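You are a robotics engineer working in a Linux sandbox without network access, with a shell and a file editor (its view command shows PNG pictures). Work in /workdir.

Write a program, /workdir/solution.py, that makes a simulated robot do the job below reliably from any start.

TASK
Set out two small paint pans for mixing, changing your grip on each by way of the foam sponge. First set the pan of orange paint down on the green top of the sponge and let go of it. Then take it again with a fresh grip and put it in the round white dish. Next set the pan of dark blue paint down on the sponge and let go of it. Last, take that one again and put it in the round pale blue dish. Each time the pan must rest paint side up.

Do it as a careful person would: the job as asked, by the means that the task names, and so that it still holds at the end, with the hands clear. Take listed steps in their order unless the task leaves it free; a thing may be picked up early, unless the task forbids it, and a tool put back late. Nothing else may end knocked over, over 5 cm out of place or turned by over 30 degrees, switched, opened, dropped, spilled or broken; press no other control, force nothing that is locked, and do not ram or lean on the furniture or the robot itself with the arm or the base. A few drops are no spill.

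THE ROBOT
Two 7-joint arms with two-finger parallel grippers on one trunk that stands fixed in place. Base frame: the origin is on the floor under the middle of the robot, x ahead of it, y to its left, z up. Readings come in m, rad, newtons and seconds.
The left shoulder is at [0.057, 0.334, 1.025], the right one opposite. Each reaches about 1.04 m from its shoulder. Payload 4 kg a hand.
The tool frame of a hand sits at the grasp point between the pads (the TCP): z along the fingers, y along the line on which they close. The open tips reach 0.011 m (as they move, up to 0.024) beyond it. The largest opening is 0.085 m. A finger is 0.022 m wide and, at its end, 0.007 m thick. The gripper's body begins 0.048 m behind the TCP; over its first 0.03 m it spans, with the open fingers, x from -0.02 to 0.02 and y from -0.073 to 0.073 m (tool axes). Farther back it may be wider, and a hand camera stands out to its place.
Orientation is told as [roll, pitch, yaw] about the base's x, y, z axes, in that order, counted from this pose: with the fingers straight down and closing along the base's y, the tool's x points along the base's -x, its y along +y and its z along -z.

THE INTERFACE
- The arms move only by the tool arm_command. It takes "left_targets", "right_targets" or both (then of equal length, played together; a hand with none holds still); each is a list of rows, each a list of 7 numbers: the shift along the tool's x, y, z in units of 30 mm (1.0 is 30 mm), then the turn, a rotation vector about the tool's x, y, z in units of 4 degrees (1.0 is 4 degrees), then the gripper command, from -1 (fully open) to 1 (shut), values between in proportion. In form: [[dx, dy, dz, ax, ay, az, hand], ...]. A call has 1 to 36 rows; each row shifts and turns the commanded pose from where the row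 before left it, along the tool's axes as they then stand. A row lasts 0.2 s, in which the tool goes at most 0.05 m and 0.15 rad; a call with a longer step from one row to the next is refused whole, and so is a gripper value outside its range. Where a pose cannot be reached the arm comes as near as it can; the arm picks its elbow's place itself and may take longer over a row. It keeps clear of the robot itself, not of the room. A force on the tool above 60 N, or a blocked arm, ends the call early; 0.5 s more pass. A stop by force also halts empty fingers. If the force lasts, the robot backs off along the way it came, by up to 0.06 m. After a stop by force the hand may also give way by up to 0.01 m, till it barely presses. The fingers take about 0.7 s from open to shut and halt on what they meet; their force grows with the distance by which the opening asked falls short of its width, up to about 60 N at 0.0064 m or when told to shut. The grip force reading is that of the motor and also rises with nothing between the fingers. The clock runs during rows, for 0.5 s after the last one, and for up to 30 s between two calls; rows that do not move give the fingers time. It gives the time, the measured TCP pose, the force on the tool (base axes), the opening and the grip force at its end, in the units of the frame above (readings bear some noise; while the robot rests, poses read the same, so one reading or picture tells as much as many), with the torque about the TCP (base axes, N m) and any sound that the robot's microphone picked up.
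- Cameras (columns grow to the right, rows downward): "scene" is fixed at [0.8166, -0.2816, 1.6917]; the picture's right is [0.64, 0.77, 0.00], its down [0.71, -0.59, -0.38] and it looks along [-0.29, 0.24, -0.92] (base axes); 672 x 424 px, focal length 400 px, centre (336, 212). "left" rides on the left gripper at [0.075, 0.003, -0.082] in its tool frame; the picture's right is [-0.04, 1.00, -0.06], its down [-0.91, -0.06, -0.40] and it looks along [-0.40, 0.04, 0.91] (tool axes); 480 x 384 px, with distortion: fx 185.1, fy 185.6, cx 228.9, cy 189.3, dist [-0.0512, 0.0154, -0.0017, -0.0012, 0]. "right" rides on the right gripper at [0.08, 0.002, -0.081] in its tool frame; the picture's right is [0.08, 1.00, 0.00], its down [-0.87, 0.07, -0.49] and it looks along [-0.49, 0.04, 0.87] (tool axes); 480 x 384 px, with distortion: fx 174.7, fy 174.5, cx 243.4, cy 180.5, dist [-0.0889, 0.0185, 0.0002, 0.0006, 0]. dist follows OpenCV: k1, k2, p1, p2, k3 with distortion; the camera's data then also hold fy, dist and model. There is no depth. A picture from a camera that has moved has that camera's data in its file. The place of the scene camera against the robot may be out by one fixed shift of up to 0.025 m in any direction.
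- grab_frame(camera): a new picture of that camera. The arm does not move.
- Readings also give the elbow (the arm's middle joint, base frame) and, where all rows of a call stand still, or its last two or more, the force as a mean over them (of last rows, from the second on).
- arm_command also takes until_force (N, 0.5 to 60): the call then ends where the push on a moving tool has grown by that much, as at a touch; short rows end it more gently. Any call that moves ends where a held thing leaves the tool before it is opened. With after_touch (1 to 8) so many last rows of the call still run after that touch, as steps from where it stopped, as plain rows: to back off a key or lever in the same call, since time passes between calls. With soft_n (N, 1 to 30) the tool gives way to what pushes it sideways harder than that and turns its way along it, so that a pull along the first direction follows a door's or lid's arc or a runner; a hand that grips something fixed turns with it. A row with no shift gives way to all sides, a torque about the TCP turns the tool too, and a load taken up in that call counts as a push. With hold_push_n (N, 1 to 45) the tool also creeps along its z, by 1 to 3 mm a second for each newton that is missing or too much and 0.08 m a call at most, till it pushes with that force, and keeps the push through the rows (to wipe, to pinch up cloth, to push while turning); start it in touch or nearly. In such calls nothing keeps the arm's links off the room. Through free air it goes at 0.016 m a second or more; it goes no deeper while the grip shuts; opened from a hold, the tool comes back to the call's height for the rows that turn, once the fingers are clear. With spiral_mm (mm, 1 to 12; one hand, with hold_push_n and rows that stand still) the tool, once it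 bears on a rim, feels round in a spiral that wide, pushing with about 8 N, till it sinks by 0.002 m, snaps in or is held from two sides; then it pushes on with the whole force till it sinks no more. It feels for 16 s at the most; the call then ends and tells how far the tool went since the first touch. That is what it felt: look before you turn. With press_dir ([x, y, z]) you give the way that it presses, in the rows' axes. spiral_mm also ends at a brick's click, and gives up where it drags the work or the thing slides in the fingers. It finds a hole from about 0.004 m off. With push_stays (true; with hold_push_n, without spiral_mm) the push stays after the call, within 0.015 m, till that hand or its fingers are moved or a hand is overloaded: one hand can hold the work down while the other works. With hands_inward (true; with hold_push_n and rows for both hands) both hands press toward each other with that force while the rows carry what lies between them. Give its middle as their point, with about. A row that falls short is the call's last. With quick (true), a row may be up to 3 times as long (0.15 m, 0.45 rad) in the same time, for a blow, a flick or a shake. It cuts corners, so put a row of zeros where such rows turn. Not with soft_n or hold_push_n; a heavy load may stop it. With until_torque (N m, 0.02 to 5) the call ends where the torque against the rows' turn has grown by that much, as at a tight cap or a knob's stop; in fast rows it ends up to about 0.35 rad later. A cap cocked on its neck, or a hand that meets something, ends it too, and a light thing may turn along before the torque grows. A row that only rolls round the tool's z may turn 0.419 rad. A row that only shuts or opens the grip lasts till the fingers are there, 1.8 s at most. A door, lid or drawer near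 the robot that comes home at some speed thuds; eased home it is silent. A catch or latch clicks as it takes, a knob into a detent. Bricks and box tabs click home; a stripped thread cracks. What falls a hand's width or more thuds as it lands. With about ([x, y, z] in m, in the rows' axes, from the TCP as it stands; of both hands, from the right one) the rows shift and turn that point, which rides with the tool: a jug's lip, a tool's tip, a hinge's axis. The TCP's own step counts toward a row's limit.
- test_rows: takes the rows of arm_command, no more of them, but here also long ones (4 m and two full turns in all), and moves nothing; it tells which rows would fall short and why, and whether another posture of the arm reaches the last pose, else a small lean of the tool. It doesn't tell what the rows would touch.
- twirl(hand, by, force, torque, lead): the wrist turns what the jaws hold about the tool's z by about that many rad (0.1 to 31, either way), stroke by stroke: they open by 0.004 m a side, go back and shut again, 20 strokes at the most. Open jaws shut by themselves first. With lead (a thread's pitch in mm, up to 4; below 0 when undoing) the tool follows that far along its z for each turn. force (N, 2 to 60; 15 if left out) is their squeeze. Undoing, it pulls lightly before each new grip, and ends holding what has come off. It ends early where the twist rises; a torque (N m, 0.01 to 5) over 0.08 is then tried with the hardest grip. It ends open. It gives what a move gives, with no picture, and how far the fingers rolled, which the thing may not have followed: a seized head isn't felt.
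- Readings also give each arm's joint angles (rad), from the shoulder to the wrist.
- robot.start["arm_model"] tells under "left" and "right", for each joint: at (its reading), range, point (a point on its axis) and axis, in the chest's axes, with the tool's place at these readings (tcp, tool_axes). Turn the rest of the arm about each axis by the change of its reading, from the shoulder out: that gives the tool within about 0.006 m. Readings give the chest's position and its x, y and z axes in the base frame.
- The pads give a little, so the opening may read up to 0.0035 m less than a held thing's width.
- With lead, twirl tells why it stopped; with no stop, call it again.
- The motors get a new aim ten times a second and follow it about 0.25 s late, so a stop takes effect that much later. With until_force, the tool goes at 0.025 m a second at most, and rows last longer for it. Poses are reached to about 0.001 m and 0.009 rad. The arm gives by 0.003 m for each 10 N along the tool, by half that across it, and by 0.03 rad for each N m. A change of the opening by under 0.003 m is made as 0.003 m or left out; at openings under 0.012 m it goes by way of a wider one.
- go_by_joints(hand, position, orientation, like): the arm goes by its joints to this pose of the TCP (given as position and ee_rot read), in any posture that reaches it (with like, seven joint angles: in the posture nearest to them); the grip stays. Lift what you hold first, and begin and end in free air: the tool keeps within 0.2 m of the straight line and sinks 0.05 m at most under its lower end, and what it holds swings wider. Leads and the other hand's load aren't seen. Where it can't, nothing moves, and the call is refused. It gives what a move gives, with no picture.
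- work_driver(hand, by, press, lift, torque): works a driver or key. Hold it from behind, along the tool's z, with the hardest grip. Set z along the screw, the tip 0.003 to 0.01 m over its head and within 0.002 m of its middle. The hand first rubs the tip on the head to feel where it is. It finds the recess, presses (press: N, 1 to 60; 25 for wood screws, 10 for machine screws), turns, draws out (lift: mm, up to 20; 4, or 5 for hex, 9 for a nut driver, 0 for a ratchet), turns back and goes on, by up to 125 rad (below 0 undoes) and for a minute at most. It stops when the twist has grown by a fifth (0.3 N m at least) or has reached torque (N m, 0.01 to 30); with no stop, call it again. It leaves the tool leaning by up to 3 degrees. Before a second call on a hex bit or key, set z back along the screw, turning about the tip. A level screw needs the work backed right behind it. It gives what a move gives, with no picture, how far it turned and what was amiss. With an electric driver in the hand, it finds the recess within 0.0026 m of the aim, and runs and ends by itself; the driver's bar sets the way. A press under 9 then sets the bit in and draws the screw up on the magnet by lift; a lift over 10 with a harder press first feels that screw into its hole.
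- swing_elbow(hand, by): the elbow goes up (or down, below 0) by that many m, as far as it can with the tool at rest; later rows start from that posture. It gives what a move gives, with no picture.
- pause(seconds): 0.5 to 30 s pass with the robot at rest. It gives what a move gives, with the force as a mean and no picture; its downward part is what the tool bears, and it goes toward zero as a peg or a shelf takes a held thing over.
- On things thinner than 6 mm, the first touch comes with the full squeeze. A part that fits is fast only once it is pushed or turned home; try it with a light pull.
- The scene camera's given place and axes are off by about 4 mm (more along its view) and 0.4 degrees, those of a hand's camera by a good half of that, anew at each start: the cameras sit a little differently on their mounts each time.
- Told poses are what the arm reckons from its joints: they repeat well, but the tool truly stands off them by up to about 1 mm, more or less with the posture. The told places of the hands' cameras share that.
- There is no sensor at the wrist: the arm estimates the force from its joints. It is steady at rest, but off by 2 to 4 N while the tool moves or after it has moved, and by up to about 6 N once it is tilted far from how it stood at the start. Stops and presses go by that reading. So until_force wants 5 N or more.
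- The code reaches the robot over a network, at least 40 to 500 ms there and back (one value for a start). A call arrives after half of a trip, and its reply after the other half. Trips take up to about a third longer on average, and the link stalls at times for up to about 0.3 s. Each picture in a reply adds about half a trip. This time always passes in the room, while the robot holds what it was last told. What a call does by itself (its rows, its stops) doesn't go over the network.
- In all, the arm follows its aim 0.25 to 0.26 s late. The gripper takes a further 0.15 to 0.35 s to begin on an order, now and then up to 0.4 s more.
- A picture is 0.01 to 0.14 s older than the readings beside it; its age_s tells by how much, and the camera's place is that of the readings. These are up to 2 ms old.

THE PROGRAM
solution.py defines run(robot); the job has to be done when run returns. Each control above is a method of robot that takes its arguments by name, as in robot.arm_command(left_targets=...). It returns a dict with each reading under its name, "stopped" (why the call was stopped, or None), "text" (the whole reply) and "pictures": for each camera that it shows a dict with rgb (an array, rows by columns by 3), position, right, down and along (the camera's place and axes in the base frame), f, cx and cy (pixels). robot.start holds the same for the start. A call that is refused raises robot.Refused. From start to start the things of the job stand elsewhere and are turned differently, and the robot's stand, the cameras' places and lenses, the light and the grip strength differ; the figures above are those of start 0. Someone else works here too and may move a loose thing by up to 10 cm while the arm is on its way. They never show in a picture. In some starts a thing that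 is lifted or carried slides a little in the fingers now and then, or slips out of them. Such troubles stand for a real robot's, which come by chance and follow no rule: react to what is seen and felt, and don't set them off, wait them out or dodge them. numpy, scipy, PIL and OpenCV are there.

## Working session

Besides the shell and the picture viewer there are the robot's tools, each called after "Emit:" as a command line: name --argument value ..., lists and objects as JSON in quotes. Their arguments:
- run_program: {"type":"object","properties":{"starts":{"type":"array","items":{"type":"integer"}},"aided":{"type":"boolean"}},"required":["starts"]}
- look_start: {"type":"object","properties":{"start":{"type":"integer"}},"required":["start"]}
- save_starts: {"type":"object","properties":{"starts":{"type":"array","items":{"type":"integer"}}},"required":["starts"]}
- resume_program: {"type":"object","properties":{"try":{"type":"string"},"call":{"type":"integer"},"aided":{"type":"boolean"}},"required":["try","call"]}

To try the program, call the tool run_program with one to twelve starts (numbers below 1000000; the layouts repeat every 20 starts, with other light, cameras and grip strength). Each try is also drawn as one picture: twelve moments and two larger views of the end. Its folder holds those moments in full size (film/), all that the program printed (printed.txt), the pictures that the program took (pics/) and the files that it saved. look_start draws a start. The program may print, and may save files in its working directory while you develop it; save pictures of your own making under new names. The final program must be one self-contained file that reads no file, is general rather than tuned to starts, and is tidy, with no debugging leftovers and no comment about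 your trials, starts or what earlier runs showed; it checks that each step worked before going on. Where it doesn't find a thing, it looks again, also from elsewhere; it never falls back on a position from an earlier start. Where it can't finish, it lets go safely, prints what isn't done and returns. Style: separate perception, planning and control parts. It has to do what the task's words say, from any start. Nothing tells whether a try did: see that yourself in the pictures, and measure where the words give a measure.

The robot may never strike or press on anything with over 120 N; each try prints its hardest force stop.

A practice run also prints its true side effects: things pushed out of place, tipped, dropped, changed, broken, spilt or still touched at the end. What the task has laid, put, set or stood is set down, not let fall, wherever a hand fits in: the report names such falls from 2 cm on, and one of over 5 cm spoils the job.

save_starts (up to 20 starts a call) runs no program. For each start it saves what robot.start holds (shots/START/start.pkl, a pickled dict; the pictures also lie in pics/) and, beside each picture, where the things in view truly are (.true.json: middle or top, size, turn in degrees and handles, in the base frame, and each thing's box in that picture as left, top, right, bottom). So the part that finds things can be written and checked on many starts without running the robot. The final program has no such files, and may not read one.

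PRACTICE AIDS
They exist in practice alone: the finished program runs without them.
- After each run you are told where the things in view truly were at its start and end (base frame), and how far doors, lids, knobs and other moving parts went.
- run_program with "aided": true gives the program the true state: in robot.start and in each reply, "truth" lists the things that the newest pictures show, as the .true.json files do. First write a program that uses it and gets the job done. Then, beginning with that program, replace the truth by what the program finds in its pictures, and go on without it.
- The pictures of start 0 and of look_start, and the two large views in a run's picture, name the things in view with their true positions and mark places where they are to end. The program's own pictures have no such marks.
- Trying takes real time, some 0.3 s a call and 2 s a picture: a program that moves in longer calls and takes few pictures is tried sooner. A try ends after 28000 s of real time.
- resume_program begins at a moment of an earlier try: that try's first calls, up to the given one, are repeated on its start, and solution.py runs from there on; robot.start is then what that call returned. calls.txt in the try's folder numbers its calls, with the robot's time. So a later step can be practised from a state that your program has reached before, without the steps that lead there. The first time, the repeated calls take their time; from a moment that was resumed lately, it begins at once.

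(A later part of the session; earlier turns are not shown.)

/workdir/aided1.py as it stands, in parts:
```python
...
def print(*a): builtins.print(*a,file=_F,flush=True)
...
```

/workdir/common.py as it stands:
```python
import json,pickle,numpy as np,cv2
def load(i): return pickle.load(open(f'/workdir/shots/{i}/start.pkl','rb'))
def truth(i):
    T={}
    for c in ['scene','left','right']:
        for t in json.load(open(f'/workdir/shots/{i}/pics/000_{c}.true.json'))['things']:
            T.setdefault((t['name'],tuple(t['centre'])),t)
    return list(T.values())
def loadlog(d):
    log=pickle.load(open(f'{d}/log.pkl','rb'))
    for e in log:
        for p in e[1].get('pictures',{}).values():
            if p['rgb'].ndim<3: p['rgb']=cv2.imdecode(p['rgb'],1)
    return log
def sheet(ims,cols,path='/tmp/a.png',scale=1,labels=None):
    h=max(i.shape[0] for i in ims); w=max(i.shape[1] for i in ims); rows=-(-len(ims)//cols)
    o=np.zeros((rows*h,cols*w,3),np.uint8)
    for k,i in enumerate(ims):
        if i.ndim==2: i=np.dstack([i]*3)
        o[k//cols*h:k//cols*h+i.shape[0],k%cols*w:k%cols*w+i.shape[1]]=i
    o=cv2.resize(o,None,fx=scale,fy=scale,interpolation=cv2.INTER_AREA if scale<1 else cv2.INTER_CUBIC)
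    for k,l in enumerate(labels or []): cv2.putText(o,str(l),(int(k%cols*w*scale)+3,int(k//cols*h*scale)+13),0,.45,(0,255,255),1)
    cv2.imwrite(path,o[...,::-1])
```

View /tmp/a.png

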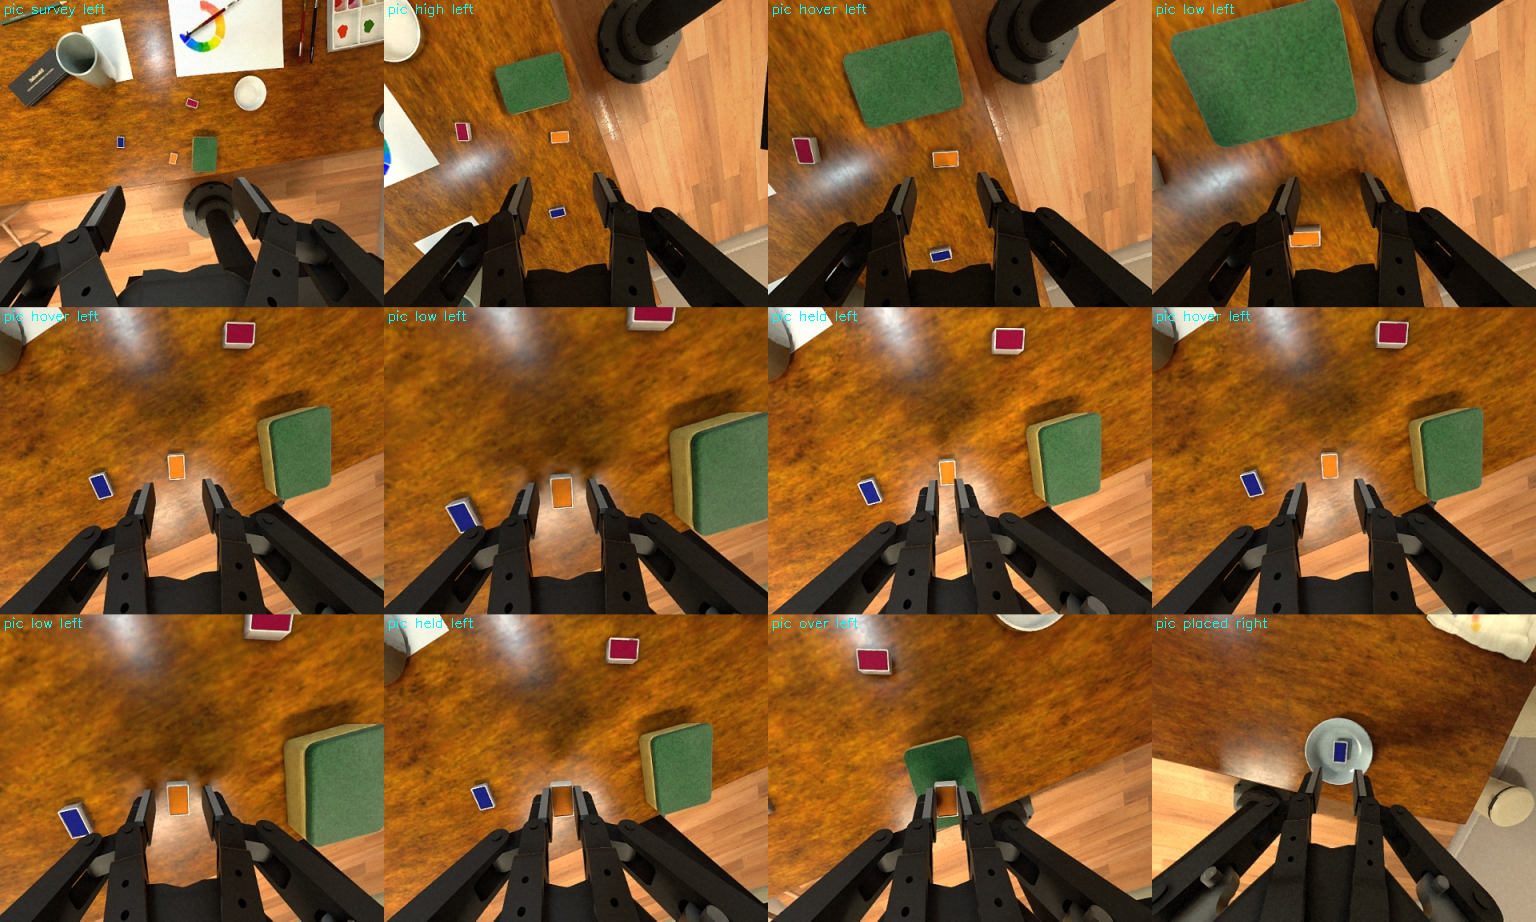

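Emit:
run_program --starts '[1,2,3,4,5,6,8,9,10,11]' --aided true

```text
start 1: the program ran to its end; ended at 107 s after 86 calls; force stops 0; side effects: none; picture: runs/006_start1/film.png
truly, at the start (base frame, m): gamboge pan middle [0.653, 0.305, 0.79], turned -108.0 degrees; sponge middle [0.612, 0.126, 0.802]; mixing dish middle [0.683, -0.097, 0.797], turned 173.0 degrees; ultramarine pan middle [0.681, 0.361, 0.79], turned -34.0 degrees; mixing dish middle [0.786, -0.327, 0.797], turned -86.0 degrees; measuring jug middle [0.676, 0.55, 0.86], turned -91.0 degrees; permanent rose pan middle [0.757, 0.198, 0.79], turned -27.0 degrees; brush drawer middle [0.755, 0.414, 0.69], slid to 0.0 (shut 0.0, open 0.343); paint drawer middle [0.753, -0.272, 0.69], slid to 0.0 (shut 0.0, open 0.343)
truly, at the end (base frame, m): gamboge pan middle [0.683, -0.096, 0.794], turned -75.0 degrees; sponge middle [0.612, 0.126, 0.802]; mixing dish middle [0.683, -0.097, 0.797], turned 173.0 degrees; ultramarine pan middle [0.787, -0.327, 0.794], turned -90.0 degrees; mixing dish middle [0.786, -0.327, 0.797], turned -86.0 degrees; measuring jug middle [0.676, 0.55, 0.86], turned -91.0 degrees; permanent rose pan middle [0.757, 0.198, 0.79], turned -27.0 degrees
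truly, parts that move: brush drawer slides from 0 (shut) to 343 (open) mm: 0 at the start, 0 to 0 on the way, 0 at the end; paint drawer slides from 0 (shut) to 343 (open) mm: 0 at the start, 0 to 0 on the way, 0 at the end; round paintbrush bristles turns from 0 (shut) to 55 (open) degrees: 0 at the start, 0 to 0 on the way, 0 at the end; paint tin lid turns from 0 (shut) to 180 (open) degrees: -0 at the start, -0 to -0 on the way, -0 at the end; mister button slides from 0 (shut) to 6 (open) mm: -0 at the start, -0 to -0 on the way, -0 at the end

start 2: the program ran to its end; ended at 111 s after 81 calls; force stops 0; side effects: none; picture: runs/006_start2/film.png
truly, at the start (base frame, m): gamboge pan middle [0.61, 0.201, 0.713], turned 161.0 degrees; sponge middle [0.606, 0.109, 0.724]; mixing dish middle [0.733, -0.009, 0.719], turned 107.0 degrees; ultramarine pan middle [0.666, 0.367, 0.713], turned 106.0 degrees; mixing dish middle [0.733, -0.148, 0.719], turned -164.0 degrees; kitchen roll middle [0.815, 0.376, 0.809], turned -131.0 degrees; brush pot middle [0.76, -0.304, 0.755], turned 78.0 degrees; measuring jug middle [0.686, 0.595, 0.775], turned -94.0 degrees; permanent rose pan middle [0.765, 0.237, 0.713], turned -72.0 degrees; paint drawer middle [0.774, -0.199, 0.622], slid to 0.0 (shut 0.0, open 0.311)
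truly, at the end (base frame, m): gamboge pan middle [0.733, -0.01, 0.717], turned 120.0 degrees; sponge middle [0.606, 0.109, 0.724]; mixing dish middle [0.733, -0.009, 0.719], turned 107.0 degrees; ultramarine pan middle [0.734, -0.148, 0.717], turned 105.0 degrees; mixing dish middle [0.733, -0.148, 0.719], turned -164.0 degrees; kitchen roll middle [0.815, 0.376, 0.809], turned -131.0 degrees; brush pot middle [0.76, -0.304, 0.755], turned 78.0 degrees; measuring jug middle [0.686, 0.595, 0.775], turned -94.0 degrees; permanent rose pan middle [0.765, 0.237, 0.713], turned -72.0 degrees
truly, parts that move: paint drawer slides from 0 (shut) to 311 (open) mm: 0 at the start, 0 to 0 on the way, 0 at the end; brush drawer slides from 0 (shut) to 311 (open) mm: 0 at the start, 0 to 0 on the way, 0 at the end; round paintbrush bristles turns from 0 (shut) to 55 (open) degrees: 0 at the start, 0 to 0 on the way, 0 at the end; paint tin lid turns from 0 (shut) to 180 (open) degrees: -0 at the start, -0 to -0 on the way, -0 at the end

start 3: the program ran to its end; ended at 119 s after 81 calls; force stops 0; side effects: none; picture: runs/006_start3/film.png
truly, at the start (base frame, m): gamboge pan middle [0.718, 0.257, 0.813], turned -59.0 degrees; sponge middle [0.661, 0.095, 0.825]; mixing dish middle [0.777, -0.043, 0.82], turned -160.0 degrees; ultramarine pan middle [0.756, 0.36, 0.813], turned 3.0 degrees; mixing dish middle [0.69, -0.245, 0.82], turned -38.0 degrees; brush pot middle [0.809, -0.379, 0.865], turned -140.0 degrees; permanent rose pan middle [0.816, 0.196, 0.813], turned -2.0 degrees
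truly, at the end (base frame, m): gamboge pan middle [0.778, -0.043, 0.817], turned -75.0 degrees; sponge middle [0.661, 0.095, 0.825]; mixing dish middle [0.776, -0.043, 0.82], turned -160.0 degrees; ultramarine pan middle [0.691, -0.245, 0.817], turned -60.0 degrees; mixing dish middle [0.69, -0.244, 0.82], turned -38.0 degrees; brush pot middle [0.809, -0.379, 0.865], turned -140.0 degrees
truly, parts that move: round paintbrush bristles turns from 0 (shut) to 55 (open) degrees: 0 at the start, 0 to 0 on the way, 0 at the end; paint tin lid turns from 0 (shut) to 180 (open) degrees: -0 at the start, -0 to -0 on the way, -0 at the end

start 4: the program ran to its end; ended at 107 s after 81 calls; force stops 0; side effects: none; picture: runs/006_start4/film.png
truly, at the start (base frame, m): gamboge pan middle [0.62, 0.11, 0.811], turned 75.0 degrees; sponge middle [0.664, -0.048, 0.824]; mixing dish middle [0.639, -0.258, 0.819], turned -73.0 degrees; ultramarine pan middle [0.747, 0.242, 0.811], turned -136.0 degrees; mixing dish middle [0.699, -0.469, 0.819], turned -21.0 degrees; permanent rose pan middle [0.811, 0.105, 0.811], turned -14.0 degrees
truly, at the end (base frame, m): gamboge pan middle [0.639, -0.258, 0.816], turned 75.0 degrees; sponge middle [0.664, -0.048, 0.824]; mixing dish middle [0.64, -0.258, 0.819], turned -73.0 degrees; ultramarine pan middle [0.699, -0.469, 0.816], turned -105.0 degrees; mixing dish middle [0.7, -0.469, 0.819], turned -21.0 degrees; measuring jug middle [0.774, 0.486, 0.885], turned 146.0 degrees
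truly, parts that move: brush drawer slides from 0 (shut) to 355 (open) mm: 0 at the start, 0 to 0 on the way, 0 at the end; paint drawer slides from 0 (shut) to 355 (open) mm: 0 at the start, 0 to 0 on the way, 0 at the end; round paintbrush bristles turns from 0 (shut) to 55 (open) degrees: 0 at the start, 0 to 0 on the way, 0 at the end; paint tin lid turns from 0 (shut) to 180 (open) degrees: -0 at the start, -0 to -0 on the way, -0 at the end; mister button slides from 0 (shut) to 6 (open) mm: -0 at the start, -0 to -0 on the way, -0 at the end

start 5: the program ran to its end; ended at 103 s after 85 calls; force stops 0; side effects: none; picture: runs/006_start5/film.png
truly, at the start (base frame, m): gamboge pan middle [0.616, 0.214, 0.783], turned 124.0 degrees; sponge middle [0.567, 0.097, 0.795]; mixing dish middle [0.618, -0.034, 0.79], turned 24.0 degrees; ultramarine pan middle [0.653, 0.371, 0.783], turned -42.0 degrees; mixing dish middle [0.755, -0.287, 0.79], turned 56.0 degrees; permanent rose pan middle [0.734, 0.24, 0.783], turned -65.0 degrees; brush drawer middle [0.705, 0.448, 0.682], slid to 0.0 (shut 0.0, open 0.346); test paper middle [0.881, 0.445, 0.778], its own corners [[0.796, 0.487, 0.778], [0.809, 0.383, 0.778], [0.965, 0.402, 0.778], [0.952, 0.506, 0.778]], 100% lying open
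truly, at the end (base frame, m): gamboge pan middle [0.619, -0.034, 0.787], turned 135.0 degrees; sponge middle [0.567, 0.097, 0.795]; mixing dish middle [0.618, -0.034, 0.79], turned 24.0 degrees; ultramarine pan middle [0.756, -0.287, 0.787], turned -75.0 degrees; mixing dish middle [0.755, -0.287, 0.79], turned 56.0 degrees; permanent rose pan middle [0.734, 0.24, 0.783], turned -65.0 degrees
truly, parts that move: brush drawer slides from 0 (shut) to 346 (open) mm: 0 at the start, 0 to 0 on the way, 0 at the end; paint drawer slides from 0 (shut) to 346 (open) mm: 0 at the start, 0 to 0 on the way, 0 at the end; round paintbrush bristles turns from 0 (shut) to 55 (open) degrees: 0 at the start, 0 to 0 on the way, 0 at the end; paint tin lid turns from 0 (shut) to 180 (open) degrees: -0 at the start, -0 to -0 on the way, -0 at the end; mister button slides from 0 (shut) to 6 (open) mm: -0 at the start, -0 to -0 on the way, -0 at the end

start 6: the program ran to its end; ended at 113 s after 78 calls; force stops 0; side effects: none; picture: runs/006_start6/film.png
truly, at the start (base frame, m): gamboge pan middle [0.584, 0.136, 0.726], turned -167.0 degrees; sponge middle [0.61, 0.009, 0.738]; mixing dish middle [0.71, -0.127, 0.733], turned 157.0 degrees; ultramarine pan middle [0.755, 0.192, 0.726], turned 179.0 degrees; mixing dish middle [0.632, -0.424, 0.733], turned -144.0 degrees; measuring jug middle [0.671, 0.428, 0.797], turned 27.0 degrees; paint drawer middle [0.734, -0.293, 0.634], slid to 0.0 (shut 0.0, open 0.317); permanent rose pan middle [0.783, 0.14, 0.726], turned -93.0 degrees; mixing palette middle [0.895, -0.374, 0.729], turned -91.0 degrees; small paintbrush middle [0.892, -0.228, 0.725], turned -9.0 degrees; black paintbrush middle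 [0.891, -0.18, 0.726], turned -6.0 degrees
truly, at the end (base frame, m): gamboge pan middle [0.71, -0.126, 0.73], turned 120.0 degrees; sponge middle [0.61, 0.009, 0.738]; mixing dish middle [0.71, -0.127, 0.733], turned 157.0 degrees; ultramarine pan middle [0.633, -0.424, 0.73], turned 105.0 degrees; mixing dish middle [0.632, -0.425, 0.733], turned -144.0 degrees; measuring jug middle [0.671, 0.428, 0.797], turned 27.0 degrees
truly, parts that move: paint drawer slides from 0 (shut) to 317 (open) mm: 0 at the start, 0 to 0 on the way, 0 at the end; brush drawer slides from 0 (shut) to 317 (open) mm: 0 at the start, 0 to 0 on the way, 0 at the end; round paintbrush bristles turns from 0 (shut) to 55 (open) degrees: 0 at the start, 0 to 0 on the way, 0 at the end; small paintbrush bristles turns from 0 (shut) to 55 (open) degrees: 0 at the start, 0 to 0 on the way, 0 at the end; paint tin lid turns from 0 (shut) to 180 (open) degrees: -0 at the start, -0 to -0 on the way, -0 at the end; black paintbrush bristles turns from 0 (shut) to 55 (open) degrees: 0 at the start, 0 to 0 on the way, 0 at the end

start 8: the program ran to its end; ended at 143 s after 81 calls; force stops 0; side effects: none; picture: runs/006_start8/film.png
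truly, at the start (base frame, m): gamboge pan middle [0.7, 0.219, 0.799], turned 147.0 degrees; sponge middle [0.687, 0.017, 0.812]; mixing dish middle [0.732, -0.13, 0.807], turned 180.0 degrees; ultramarine pan middle [0.758, 0.368, 0.799], turned 28.0 degrees; mixing dish middle [0.734, -0.391, 0.807], turned 104.0 degrees; permanent rose pan middle [0.833, 0.17, 0.799], turned -15.0 degrees
truly, at the end (base frame, m): gamboge pan middle [0.732, -0.13, 0.804], turned 105.0 degrees; sponge middle [0.687, 0.017, 0.812]; mixing dish middle [0.732, -0.13, 0.807], turned 180.0 degrees; ultramarine pan middle [0.734, -0.391, 0.804], turned 90.0 degrees; mixing dish middle [0.734, -0.391, 0.807], turned 104.0 degrees; measuring jug middle [0.725, -0.608, 0.866], turned 117.0 degrees
truly, parts that move: round paintbrush bristles turns from 0 (shut) to 55 (open) degrees: 0 at the start, 0 to 0 on the way, 0 at the end; paint tin lid turns from 0 (shut) to 180 (open) degrees: -0 at the start, -0 to -0 on the way, -0 at the end

start 9: the program ran to its end; ended at 115 s after 93 calls; force stops 0; side effects: none; picture: runs/006_start9/film.png
truly, at the start (base frame, m): gamboge pan middle [0.613, 0.242, 0.778], turned -88.0 degrees; sponge middle [0.592, 0.084, 0.79]; mixing dish middle [0.668, -0.108, 0.785], turned 75.0 degrees; ultramarine pan middle [0.667, 0.3, 0.778], turned 99.0 degrees; mixing dish middle [0.72, -0.427, 0.785], turned -44.0 degrees; brush pot middle [0.585, -0.248, 0.823], turned -14.0 degrees; measuring jug middle [0.639, 0.503, 0.846], turned -144.0 degrees; permanent rose pan middle [0.737, 0.136, 0.778], turned -56.0 degrees; paint drawer middle [0.73, -0.315, 0.679], slid to 0.0 (shut 0.0, open 0.339); black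 paintbrush middle [0.888, -0.227, 0.777], turned -10.0 degrees; brush drawer middle [0.728, 0.363, 0.679], slid to 0.0 (shut 0.0, open 0.339); small paintbrush middle [0.894, -0.203, 0.777], turned -8.0 degrees
truly, at the end (base frame, m): gamboge pan middle [0.668, -0.109, 0.782], turned -90.0 degrees; sponge middle [0.592, 0.084, 0.79]; mixing dish middle [0.668, -0.108, 0.785], turned 75.0 degrees; ultramarine pan middle [0.72, -0.428, 0.782], turned 90.0 degrees; mixing dish middle [0.72, -0.427, 0.785], turned -44.0 degrees; brush pot middle [0.585, -0.248, 0.823], turned -14.0 degrees; measuring jug middle [0.639, 0.503, 0.846], turned -144.0 degrees; permanent rose pan middle [0.737, 0.136, 0.778], turned -56.0 degrees
truly, parts that move: paint drawer slides from 0 (shut) to 339 (open) mm: 0 at the start, 0 to 0 on the way, 0 at the end; brush drawer slides from 0 (shut) to 339 (open) mm: 0 at the start, 0 to 0 on the way, 0 at the end; paint tin lid turns from 0 (shut) to 180 (open) degrees: -0 at the start, -0 to -0 on the way, -0 at the end; round paintbrush bristles turns from 0 (shut) to 55 (open) degrees: 0 at the start, 0 to 0 on the way, 0 at the end; black paintbrush bristles turns from 0 (shut) to 55 (open) degrees: 0 at the start, 0 to 0 on the way, 0 at the end

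start 10: the program ran to its end; ended at 91 s after 82 calls; force stops 0; side effects: none; picture: runs/006_start10/film.png
truly, at the start (base frame, m): gamboge pan middle [0.654, 0.259, 0.78], turned 26.0 degrees; sponge middle [0.625, 0.149, 0.792]; mixing dish middle [0.608, -0.05, 0.788], turned -110.0 degrees; ultramarine pan middle [0.69, 0.353, 0.78], turned -104.0 degrees; mixing dish middle [0.639, -0.396, 0.788], turned 38.0 degrees; paint drawer middle [0.729, -0.266, 0.681], slid to 0.0 (shut 0.0, open 0.341); black paintbrush middle [0.858, -0.19, 0.78], turned -4.0 degrees; small paintbrush middle [0.872, -0.141, 0.779], turned -10.0 degrees; permanent rose pan middle [0.764, 0.203, 0.78], turned -54.0 degrees
truly, at the end (base frame, m): gamboge pan middle [0.609, -0.05, 0.785], turned 60.0 degrees; sponge middle [0.625, 0.149, 0.792]; mixing dish middle [0.608, -0.05, 0.788], turned -110.0 degrees; ultramarine pan middle [0.639, -0.396, 0.785], turned -75.0 degrees; mixing dish middle [0.64, -0.396, 0.788], turned 38.0 degrees; permanent rose pan middle [0.764, 0.203, 0.78], turned -54.0 degrees
truly, parts that move: paint drawer slides from 0 (shut) to 341 (open) mm: 0 at the start, 0 to 0 on the way, 0 at the end; round paintbrush bristles turns from 0 (shut) to 55 (open) degrees: 0 at the start, 0 to 0 on the way, 0 at the end; brush drawer slides from 0 (shut) to 341 (open) mm: 0 at the start, 0 to 0 on the way, 0 at the end; paint tin lid turns from 0 (shut) to 180 (open) degrees: -0 at the start, -0 to -0 on the way, -0 at the end; small paintbrush bristles turns from 0 (shut) to 55 (open) degrees: 0 at the start, 0 to 0 on the way, 0 at the end; black paintbrush bristles turns from 0 (shut) to 55 (open) degrees: 0 at the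 start, 0 to 0 on the way, 0 at the end

start 11: the program ran to its end; ended at 102 s after 77 calls; force stops 0; side effects: none; picture: runs/006_start11/film.png
truly, at the start (base frame, m): gamboge pan middle [0.581, 0.208, 0.805], turned -51.0 degrees; sponge middle [0.611, 0.056, 0.817]; mixing dish middle [0.566, -0.106, 0.812], turned -166.0 degrees; ultramarine pan middle [0.701, 0.303, 0.805], turned 180.0 degrees; mixing dish middle [0.672, -0.264, 0.812], turned 122.0 degrees; permanent rose pan middle [0.775, 0.156, 0.805], turned -104.0 degrees
truly, at the end (base frame, m): gamboge pan middle [0.566, -0.106, 0.809], turned -120.0 degrees; sponge middle [0.611, 0.056, 0.817]; mixing dish middle [0.566, -0.106, 0.812], turned -166.0 degrees; ultramarine pan middle [0.672, -0.264, 0.809], turned -90.0 degrees; mixing dish middle [0.672, -0.264, 0.812], turned 122.0 degrees
truly, parts that move: paint drawer slides from 0 (shut) to 350 (open) mm: 0 at the start, 0 to 0 on the way, 0 at the end; brush drawer slides from 0 (shut) to 350 (open) mm: 0 at the start, 0 to 0 on the way, 0 at the end; round paintbrush bristles turns from 0 (shut) to 55 (open) degrees: 0 at the start, 0 to 0 on the way, 0 at the end; paint tin lid turns from 0 (shut) to 180 (open) degrees: -0 at the start, -0 to -0 on the way, -0 at the end
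```

```bash
cd /workdir; head -42 runs/005_start0/printed.txt | cut -c1-110 | sed 's/err \[.*\] F/F/'; for d in runs/006*; do echo $d $(grep -E "MOVED|SLIP|FLIP|reach" $d/out.txt | cut -c1-60 | tr '\n' ';') $(grep -E "^(TOUCH|SET dish)" $d/out.txt | awk '{printf "%s%.1f ",substr($1,1,1),$NF*1000}'); done; grep -h PLAN runs/005*/printed.txt runs/006*/out.txt | awk '{$1="";$3="";print}' | cut -c1-70 | paste - - - - | sed 's/ultramarine/B/g;s/gamboge/O/g;s/sponge/sp/g'
```

```text
survey left t 5.8 F [-1.8, 0.9, -0.4] w 0.0851 gf 0.1 None []
survey right t 5.8 F [-0.7, -1.4, 0.9] w 0.0851 gf 0.1 None []
     gamboge pan [0.591, 0.28, 0.725] 75.0 0
PLAN gamboge pan sponge 4.8 left [   8. -105.  -75.] 1
high left t 9.8 F [0.5, -0.9, 0.3] w 0.0512 gf 0.0 None []
hover left t 11.1 F [-0.8, -0.8, 0.0] w 0.0512 gf 0.0 None []
low left t 12.5 F [0.3, -0.7, 1.1] w 0.0512 gf 0.0 None []
MOVED LATE gamboge pan
hover left t 13.8 F [-0.5, 0.0, 0.1] w 0.0512 gf 0.1 None []
     gamboge pan [0.632, 0.326, 0.725] 72.0 0
PLAN gamboge pan sponge 1.8 left [  8. -18. -15.] 2
hover left t 16.9 F [-0.9, -0.3, -0.5] w 0.0403 gf 0.2 None []
low left t 18.3 F [-1.1, -0.2, 0.3] w 0.0403 gf 0.0 None []
touch left t 21.2 F [-0.5, -0.6, 1.1] w 0.0403 gf 0.4 stopped in row 11 (left h
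TOUCH 0.00019541328112515632
level left t 22.0 F [0.2, -0.6, -0.8] w 0.0403 gf 0.1 None []
grip left t 23.4 err  F [0.2, -0.6, -0.7] w 0.0185 gf 27.5 None []
     gamboge pan [0.632, 0.326, 0.725] 72.0 0
lift left t 24.6 F [-0.7, 0.1, -0.2] w 0.0137 gf 0.1 stopped in row 4 (left han
     gamboge pan [0.631, 0.324, 0.725] 73.0 0
SLIPPED
rise left t 26.4 F [-0.4, 0.5, -1.5] w 0.07 gf 0.0 None []
     gamboge pan [0.631, 0.324, 0.725] 73.0 0
     gamboge pan [0.631, 0.324, 0.725] 73.0 0
PLAN gamboge pan sponge 1.8 left [  8. -17. -15.] 2
hover left t 28.2 F [-0.3, 0.0, 0.0] w 0.04 gf 0.1 None []
low left t 29.6 F [-0.4, -0.2, 0.8] w 0.04 gf 0.1 None []
touch left t 32.7 F [-0.8, -0.1, 1.5] w 0.04 gf 0.0 stopped in row 12 (left hand): t
TOUCH 0.0002045922044549009
level left t 33.5 F [-1.3, 0.3, 0.7] w 0.04 gf 0.0 None []
grip left t 35.3 err  F [-1.4, 0.0, 0.8] w 0.0185 gf 29.3 None []
     gamboge pan [0.631, 0.324, 0.725] 73.0 0
lift left t 36.6 F [-0.8, -1.0, -1.0] w 0.0185 gf 28.5 None []
     gamboge pan [0.631, 0.323, 0.775] 73.0 1
carry left t 38.5 F [0.1, 1.1, -0.2] w 0.0185 gf 29.0 None []
     gamboge pan [0.601, 0.196, 0.775] 75.0 1
lower left t 39.6 F [0.6, -0.2, 0.8] w 0.0185 gf 29.3 None []
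     gamboge pan [0.601, 0.195, 0.761] 75.0 0
set left t 41.2 F [-0.2, 0.4, 1.2] w 0.0185 gf 28.5 None []
     gamboge pan [0.601, 0.195, 0.758] 75.0 1
SET sponge 0.0007476565893730358
open left t 42.3 err  F [-0.1, 0.5, 1.2] w 0.0305 gf 0.1 None []
runs/006_start1 MOVED LATE ultramarine pan; T0.2 S0.8 T0.2 S1.0
runs/006_start10 MOVED LATE ultramarine pan; T-0.0 S0.6 T-0.1 S2.3
runs/006_start11 T0.2 S1.9 T0.1 S1.8
runs/006_start2 T0.8 S1.6 T0.9 S2.0
runs/006_start3 T-0.5 S0.9 T-0.8 S1.2
runs/006_start4 T-0.1 S2.0 T0.1 S2.1
runs/006_start5 MOVED gamboge pan;MOVED gamboge pan; T0.2 S2.6 T0.3 S1.8
runs/006_start6 T-1.4 S1.1 T-0.1 S1.6
runs/006_start8 T0.3 S2.0 T0.7 S1.5
runs/006_start9 SLIPPED; T0.3 S3.4 T0.3 T0.3 S4.0
 O  sp 4.8 left [ 8. -105. -75.] 1	 O  sp 1.8 left [ 8. -18. -15.] 2	 O  sp 1.8 left [ 8. -17. -15.] 2	 O  dish0 1.1 left [ 8. -15. -15.] 2
 B  sp 2.4 left [ 8. -6. 15.] 0	 B  dish1 1.6 right [15. 15. 15.] 0	 O  sp 7.2 left [ 15. -26. 30.] 1	 O  dish0 0.8 left [ 0. -60. -45.] 0
 B  sp 2.9 left [ 0. -25. -30.] 2	 B  dish1 2.0 left [ 15. -30. -30.] 2	 O  sp 1.9 left [ 8. -18. 30.] 0	 O  dish0 0.9 right [ 8. 21. 15.] 0
 B  sp 2.4 left [ 8. 56. 30.] 0	 B  sp 2.4 left [ 8. 56. 30.] 0	 B  dish1 1.1 right [ 8. 30. 0.] 0	 O  sp 1.8 left [ 8. -64. -30.] 2
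 O  dish0 0.7 left [ 8. -30. -30.] 2	 B  sp 2.4 left [ 8. -14. 15.] 0	 B  sp 2.4 left [ 8. -15. 15.] 0	 B  dish1 1.5 right [15. 15. 15.] 0
 O  sp 1.8 left [ 8. 39. -30.] 0	 O  dish0 0.7 left [ 8. -30. -30.] 0	 B  sp 2.5 left [ 0. -90. 0.] 0	 B  dish1 0.8 right [8. 0. 0.] 0
 O  sp 3.1 left [ 0. 71. 30.] 2	 O  dish0 1.2 right [ 8. 30. 30.] 2	 B  sp 3.1 left [15. 16. 15.] 2	 B  dish1 0.6 right [ 8. 15. 15.] 2
 O  sp 3.0 left [ 8. 31. 15.] 0	 O  dish0 2.0 right [15. 15. 15.] 0	 B  sp 3.4 left [ 8. 3. -45.] 3	 B  dish1 1.5 right [15. 45. 30.] 0
 O  sp 1.8 left [ 8. -15. -15.] 2	 O  dish0 0.9 right [ 8. -15. -15.] 2	 B  sp 2.0 left [ 8. -46. -15.] 0	 B  dish1 0.8 right [ 8. -15. -15.] 0
 O  sp 1.7 left [ 8. 34. -30.] 2	 O  sp 2.0 left [ 0. 33. -15.] 2	 O  sp 2.6 left [ 8. -57. -45.] 1	 O  dish0 0.5 right [ 8. 45. 45.] 2
 B  sp 1.9 left [ 8. 48. 15.] 0	 B  dish1 0.6 right [ 8. 15. 15.] 0	 O  sp 2.0 right [ 8. 103. 30.] 2	 O  dish0 0.5 right [ 8. 30. 30.] 2
 B  sp 2.7 left [ 8. -1. -45.] 1	 B  dish1 0.7 right [ 8. 45. 15.] 2	 O  sp 2.6 left [ 8. 57. 15.] 2	 O  dish0 0.9 right [ 8. 15. 15.] 2
 B  sp 3.0 left [ 8. -62. 0.] 2	 B  dish1 1.2 right [8. 0. 0.] 2	 O  sp 1.6 left [8. 2. 0.] 0	 O  dish0 0.8 right [8. 0. 0.] 0
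 B  sp 1.6 left [8. 9. 0.] 2	 B  sp 1.5 left [ 8. -1. 0.] 2	 B  dish1 0.8 right [8. 0. 0.] 2	
```

```bash
cd /workdir; grep "row 4" runs/005_start0/printed.txt | cut -c80-; grep -B6 -A3 SLIP runs/006_start9/out.txt | sed 's/err \[.*\] F/F/' | cut -c1-250; grep -E "gamboge|MOVED" runs/006_start5/out.txt | head -9;  grep -B7 -A3 MOVED runs/006_start1/out.txt runs/006_start10/out.txt -h| grep -v err; python3 - <<'E'
from common import *
import glob
for d in sorted(glob.glob('runs/00[56]*')):
    print(d,[l.split()[-1] for l in open(d+('/out.txt' if '006' in d else '/printed.txt')) if l.startswith('     ') and int(l.split()[-1])>1])
log=loadlog('runs/006_start9')
P=[(t,list(s['pictures'].values())[0]['rgb']) for t,s in log if t.startswith('pic') and 'scene' not in t]
ims=[];L=[]
for d in ['1','2','3','4','8','9']:
    log=loadlog('runs/006_start'+d)
    P=[(t,list(s['pictures'].values())[0]['rgb']) for t,s in log if t.startswith('pic over') or t.startswith('pic placed')]
    for t,i in P: ims.append(i[120:280,160:320]); L.append(d+t[3:])
sheet(ims,8,scale=1.15,labels=L)
E
```

```text
 0.1 stopped in row 4 (left hand): the held thing left the tool; the commanded pose is now the measured one []
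TOUCH 0.00032473800869292635
level left t 62.8 F [0.9, -0.4, -0.4] w 0.0424 gf 0.0 None []
grip left t 64.2 err  F [0.7, -0.3, -0.7] w 0.0196 gf 28.2 None []
     ultramarine pan [0.667, 0.3, 0.778] 99.0 0
lift left t 65.5 F [0.9, -0.4, -3.3] w 0.0156 gf 0.0 stopped in row 4 (left hand): the held thing left the tool; the commanded pose is now the measured one []
     ultramarine pan [0.666, 0.304, 0.778] 89.0 0
SLIPPED
rise left t 67.4 F [-0.7, -1.0, 0.6] w 0.0704 gf 0.1 None []
     ultramarine pan [0.666, 0.304, 0.778] 89.0 0
     ultramarine pan [0.666, 0.304, 0.778] 89.0 0
     gamboge pan [0.616, 0.214, 0.783] 124.0 0
PLAN gamboge pan sponge 1.7 left [  8.  34. -30.] 2
MOVED gamboge pan
     gamboge pan [0.582, 0.201, 0.783] 123.0 0
PLAN gamboge pan sponge 2.0 left [  0.  33. -15.] 2
MOVED gamboge pan
     gamboge pan [0.546, 0.187, 0.783] 123.0 0
PLAN gamboge pan sponge 2.6 left [  8. -57. -45.] 1
     gamboge pan [0.546, 0.187, 0.783] 123.0 0
     gamboge pan [0.683, -0.096, 0.794] -75.0 0
     ultramarine pan [0.681, 0.361, 0.79] -34.0 0
PLAN ultramarine pan sponge 2.4 left [ 8. 56. 30.] 0
MOVED LATE ultramarine pan
     ultramarine pan [0.73, 0.342, 0.79] -34.0 0
PLAN ultramarine pan sponge 2.4 left [ 8. 56. 30.] 0
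--
     gamboge pan [0.609, -0.05, 0.785] 60.0 0
     ultramarine pan [0.69, 0.353, 0.78] -104.0 0
PLAN ultramarine pan sponge 2.4 left [  8. -14.  15.] 0
MOVED LATE ultramarine pan
     ultramarine pan [0.666, 0.402, 0.78] -105.0 0
PLAN ultramarine pan sponge 2.4 left [  8. -15.  15.] 0
runs/005_start0 []
runs/005_start7 []
runs/006_start1 ['2']
runs/006_start10 []
runs/006_start11 []
runs/006_start2 []
runs/006_start3 []
runs/006_start4 []
runs/006_start5 []
runs/006_start6 []
runs/006_start8 []
runs/006_start9 []
```

View /tmp/a.png

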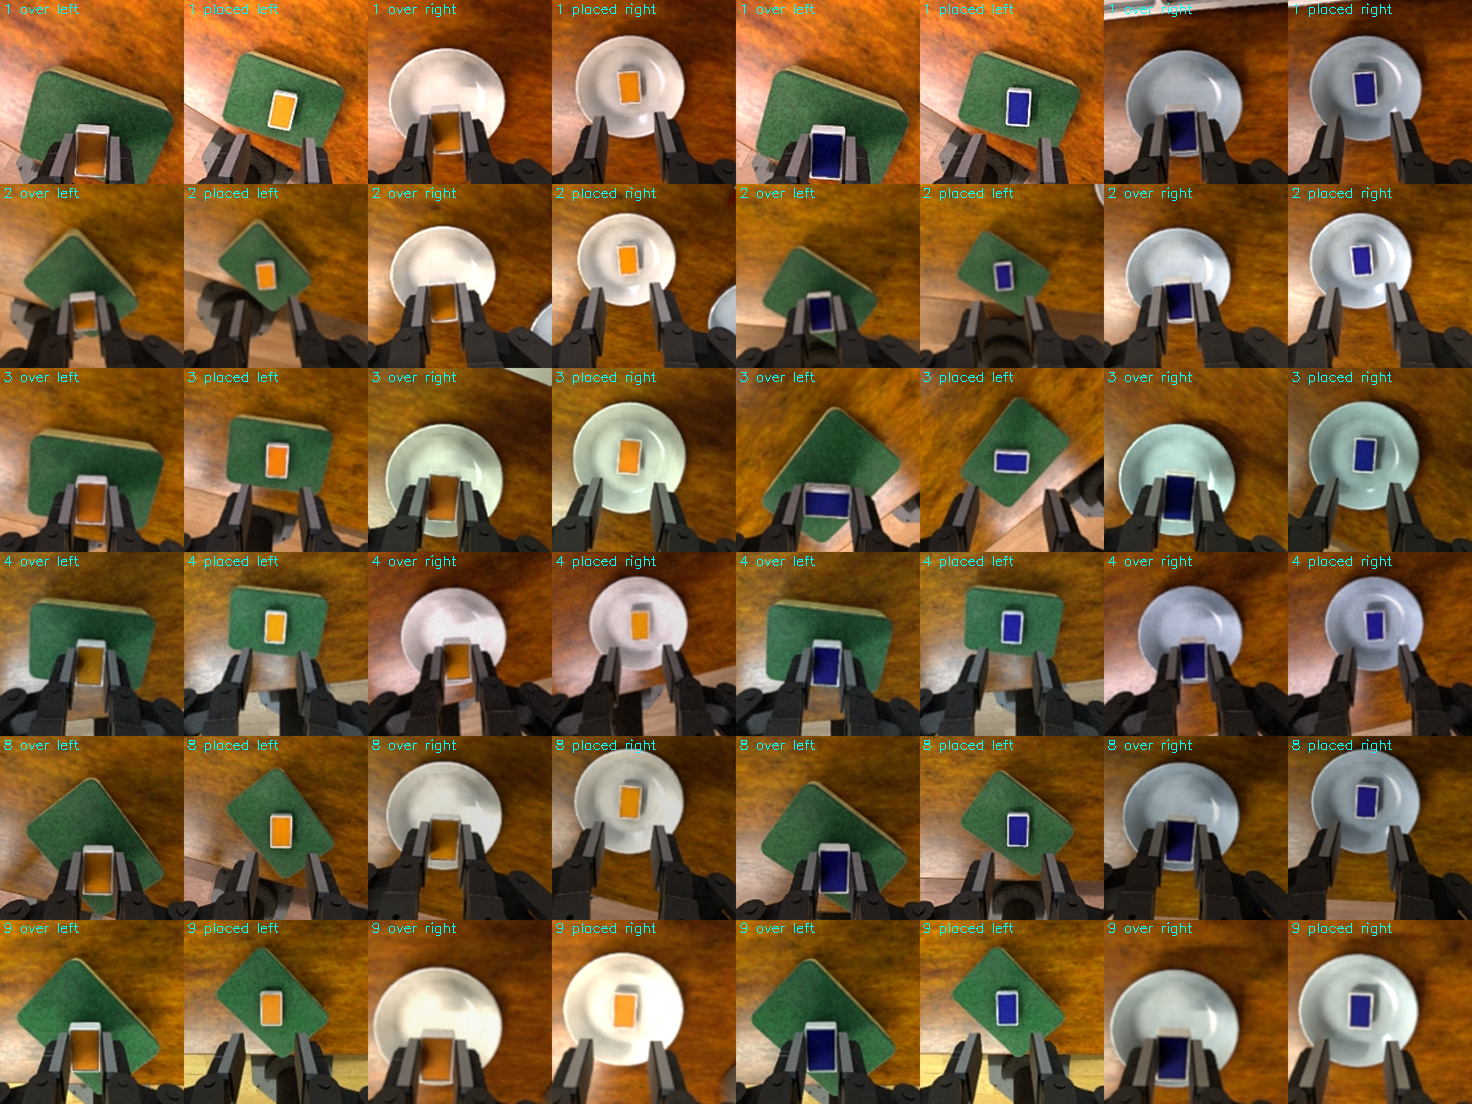

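```bash
cd /workdir; cat > stats.py <<'E'
from common import *
import glob
def proj(p,X):
    d=np.array(X)-p['position']; z=d@p['along']; x=d@p['right']/z; y=d@p['down']/z
    k=p.get('dist',np.zeros(5)); r=x*x+y*y; s=1+k[0]*r+k[1]*r*r
    return p['f']*x*s+p['cx'],p.get('fy',p['f'])*y*s+p['cy']
from collections import defaultdict
S=defaultdict(list); D=[]
for d in sorted(glob.glob('runs/00[56]*')):
    log=loadlog(d)
    for t,s in log:
        if not t.startswith('pic') or 'scene' in t or 'end' in t: continue
        p=list(s['pictures'].values())[0]; D.append([*p['dist'],p['f']])
        for th in s['truth']:
            n=th['name']; c=np.array(th['centre'])
            if n=='sponge': c[2]=th['top_z']; c[0]+=.022
            elif 'pan' in n: c[2]+=.004
            elif n not in('mixing dish','measuring jug','brush pot','kitchen roll') or 'survey' not in t: continue
            u,v=proj(p,c)
            if 40<u<440 and 10<v<(260 if abs(u-240)<12 else 200) and (c-p['position'])@p['along']>0: S[n].append(p['rgb'][int(v)-1:int(v)+2,int(u)-1:int(u)+2].reshape(-1,3).mean(0))
        if 'survey' in t:
            zt=[th for th in log[0][1]['truth'] if 'gamb' in th['name']][0]['foot_top_z'][0]
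            uv=np.array([proj(p,[x,p['position'][1]+y,zt]) for x in np.linspace(.63,.78,8) for y in np.linspace(-.25,.25,20)]).astype(int)
            S['wood'].append(np.median(p['rgb'][uv[:,1],uv[:,0]],0))
print(np.min(D,0),np.max(D,0))
for n,v in S.items():
    v=np.array(v,np.float32); h=cv2.cvtColor(v[None]/255,cv2.COLOR_RGB2HSV)[0]
    q=[0,3,50,97,100]
    print(n,len(v),'H',np.percentile(h[:,0],q).round(),'S',np.percentile(h[:,1],q).round(2),'V',np.percentile(h[:,2],q).round(2))
ims=[]
for d in ['1','2','3','5','8','9','10','11']:
    log=loadlog('runs/006_start'+d)
    for tag in ['pic survey scene','pic survey left','pic hover','pic low']:
        s=[s for t,s in log if t.startswith(tag)][0]; p=list(s['pictures'].values())[0]
        c=[th for th in s['truth'] if 'gamb' in th['name']]
        c=(c or [th for th in log[0][1]['truth'] if 'gamb' in th['name']])[0]['centre']; u,v=proj(p,c)
        ims.append(cv2.resize(cv2.getRectSubPix(p['rgb'],(61,61),(round(u),round(v))),None,fx=3,fy=3,interpolation=0))
sheet(ims,8)
E
python3 stats.py
```

```text
[-8.890e-02  2.200e-03 -2.100e-03 -2.000e-03  0.000e+00  1.463e+02] [-1.120e-02  3.500e-02  2.200e-03  1.300e-03  0.000e+00  2.123e+02]
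gamboge pan 170 H [22. 28. 33. 40. 41.] S [0.25 0.67 0.94 1.   1.  ] V [0.24 0.33 0.84 1.   1.  ]
sponge 186 H [103. 109. 128. 143. 146.] S [0.3  0.32 0.46 0.59 0.64] V [0.13 0.19 0.31 0.48 0.52]
mixing dish 33 H [ 10.  19. 121. 340. 350.] S [0.   0.   0.08 0.2  0.23] V [0.55 0.58 0.85 1.   1.  ]
ultramarine pan 161 H [233. 235. 239. 246. 248.] S [0.24 0.53 0.79 0.9  0.94] V [0.04 0.15 0.49 0.67 0.75]
permanent rose pan 167 H [  1.  16. 348. 355. 358.] S [0.3  0.56 0.84 0.91 0.92] V [0.32 0.49 0.62 0.82 0.99]
brush pot 4 H [ 42.  44.  82. 103. 104.] S [0.11 0.12 0.19 0.23 0.23] V [0.09 0.1  0.29 0.43 0.44]
wood 24 H [27. 27. 33. 38. 39.] S [0.84 0.87 0.95 0.99 0.99] V [0.38 0.41 0.5  0.72 0.76]
kitchen roll 2 H [31. 31. 34. 36. 36.] S [0.27 0.27 0.27 0.27 0.27] V [0.5  0.51 0.61 0.72 0.73]
measuring jug 5 H [19. 20. 27. 31. 32.] S [0.29 0.3  0.43 0.45 0.46] V [0.45 0.45 0.49 0.67 0.69]
```

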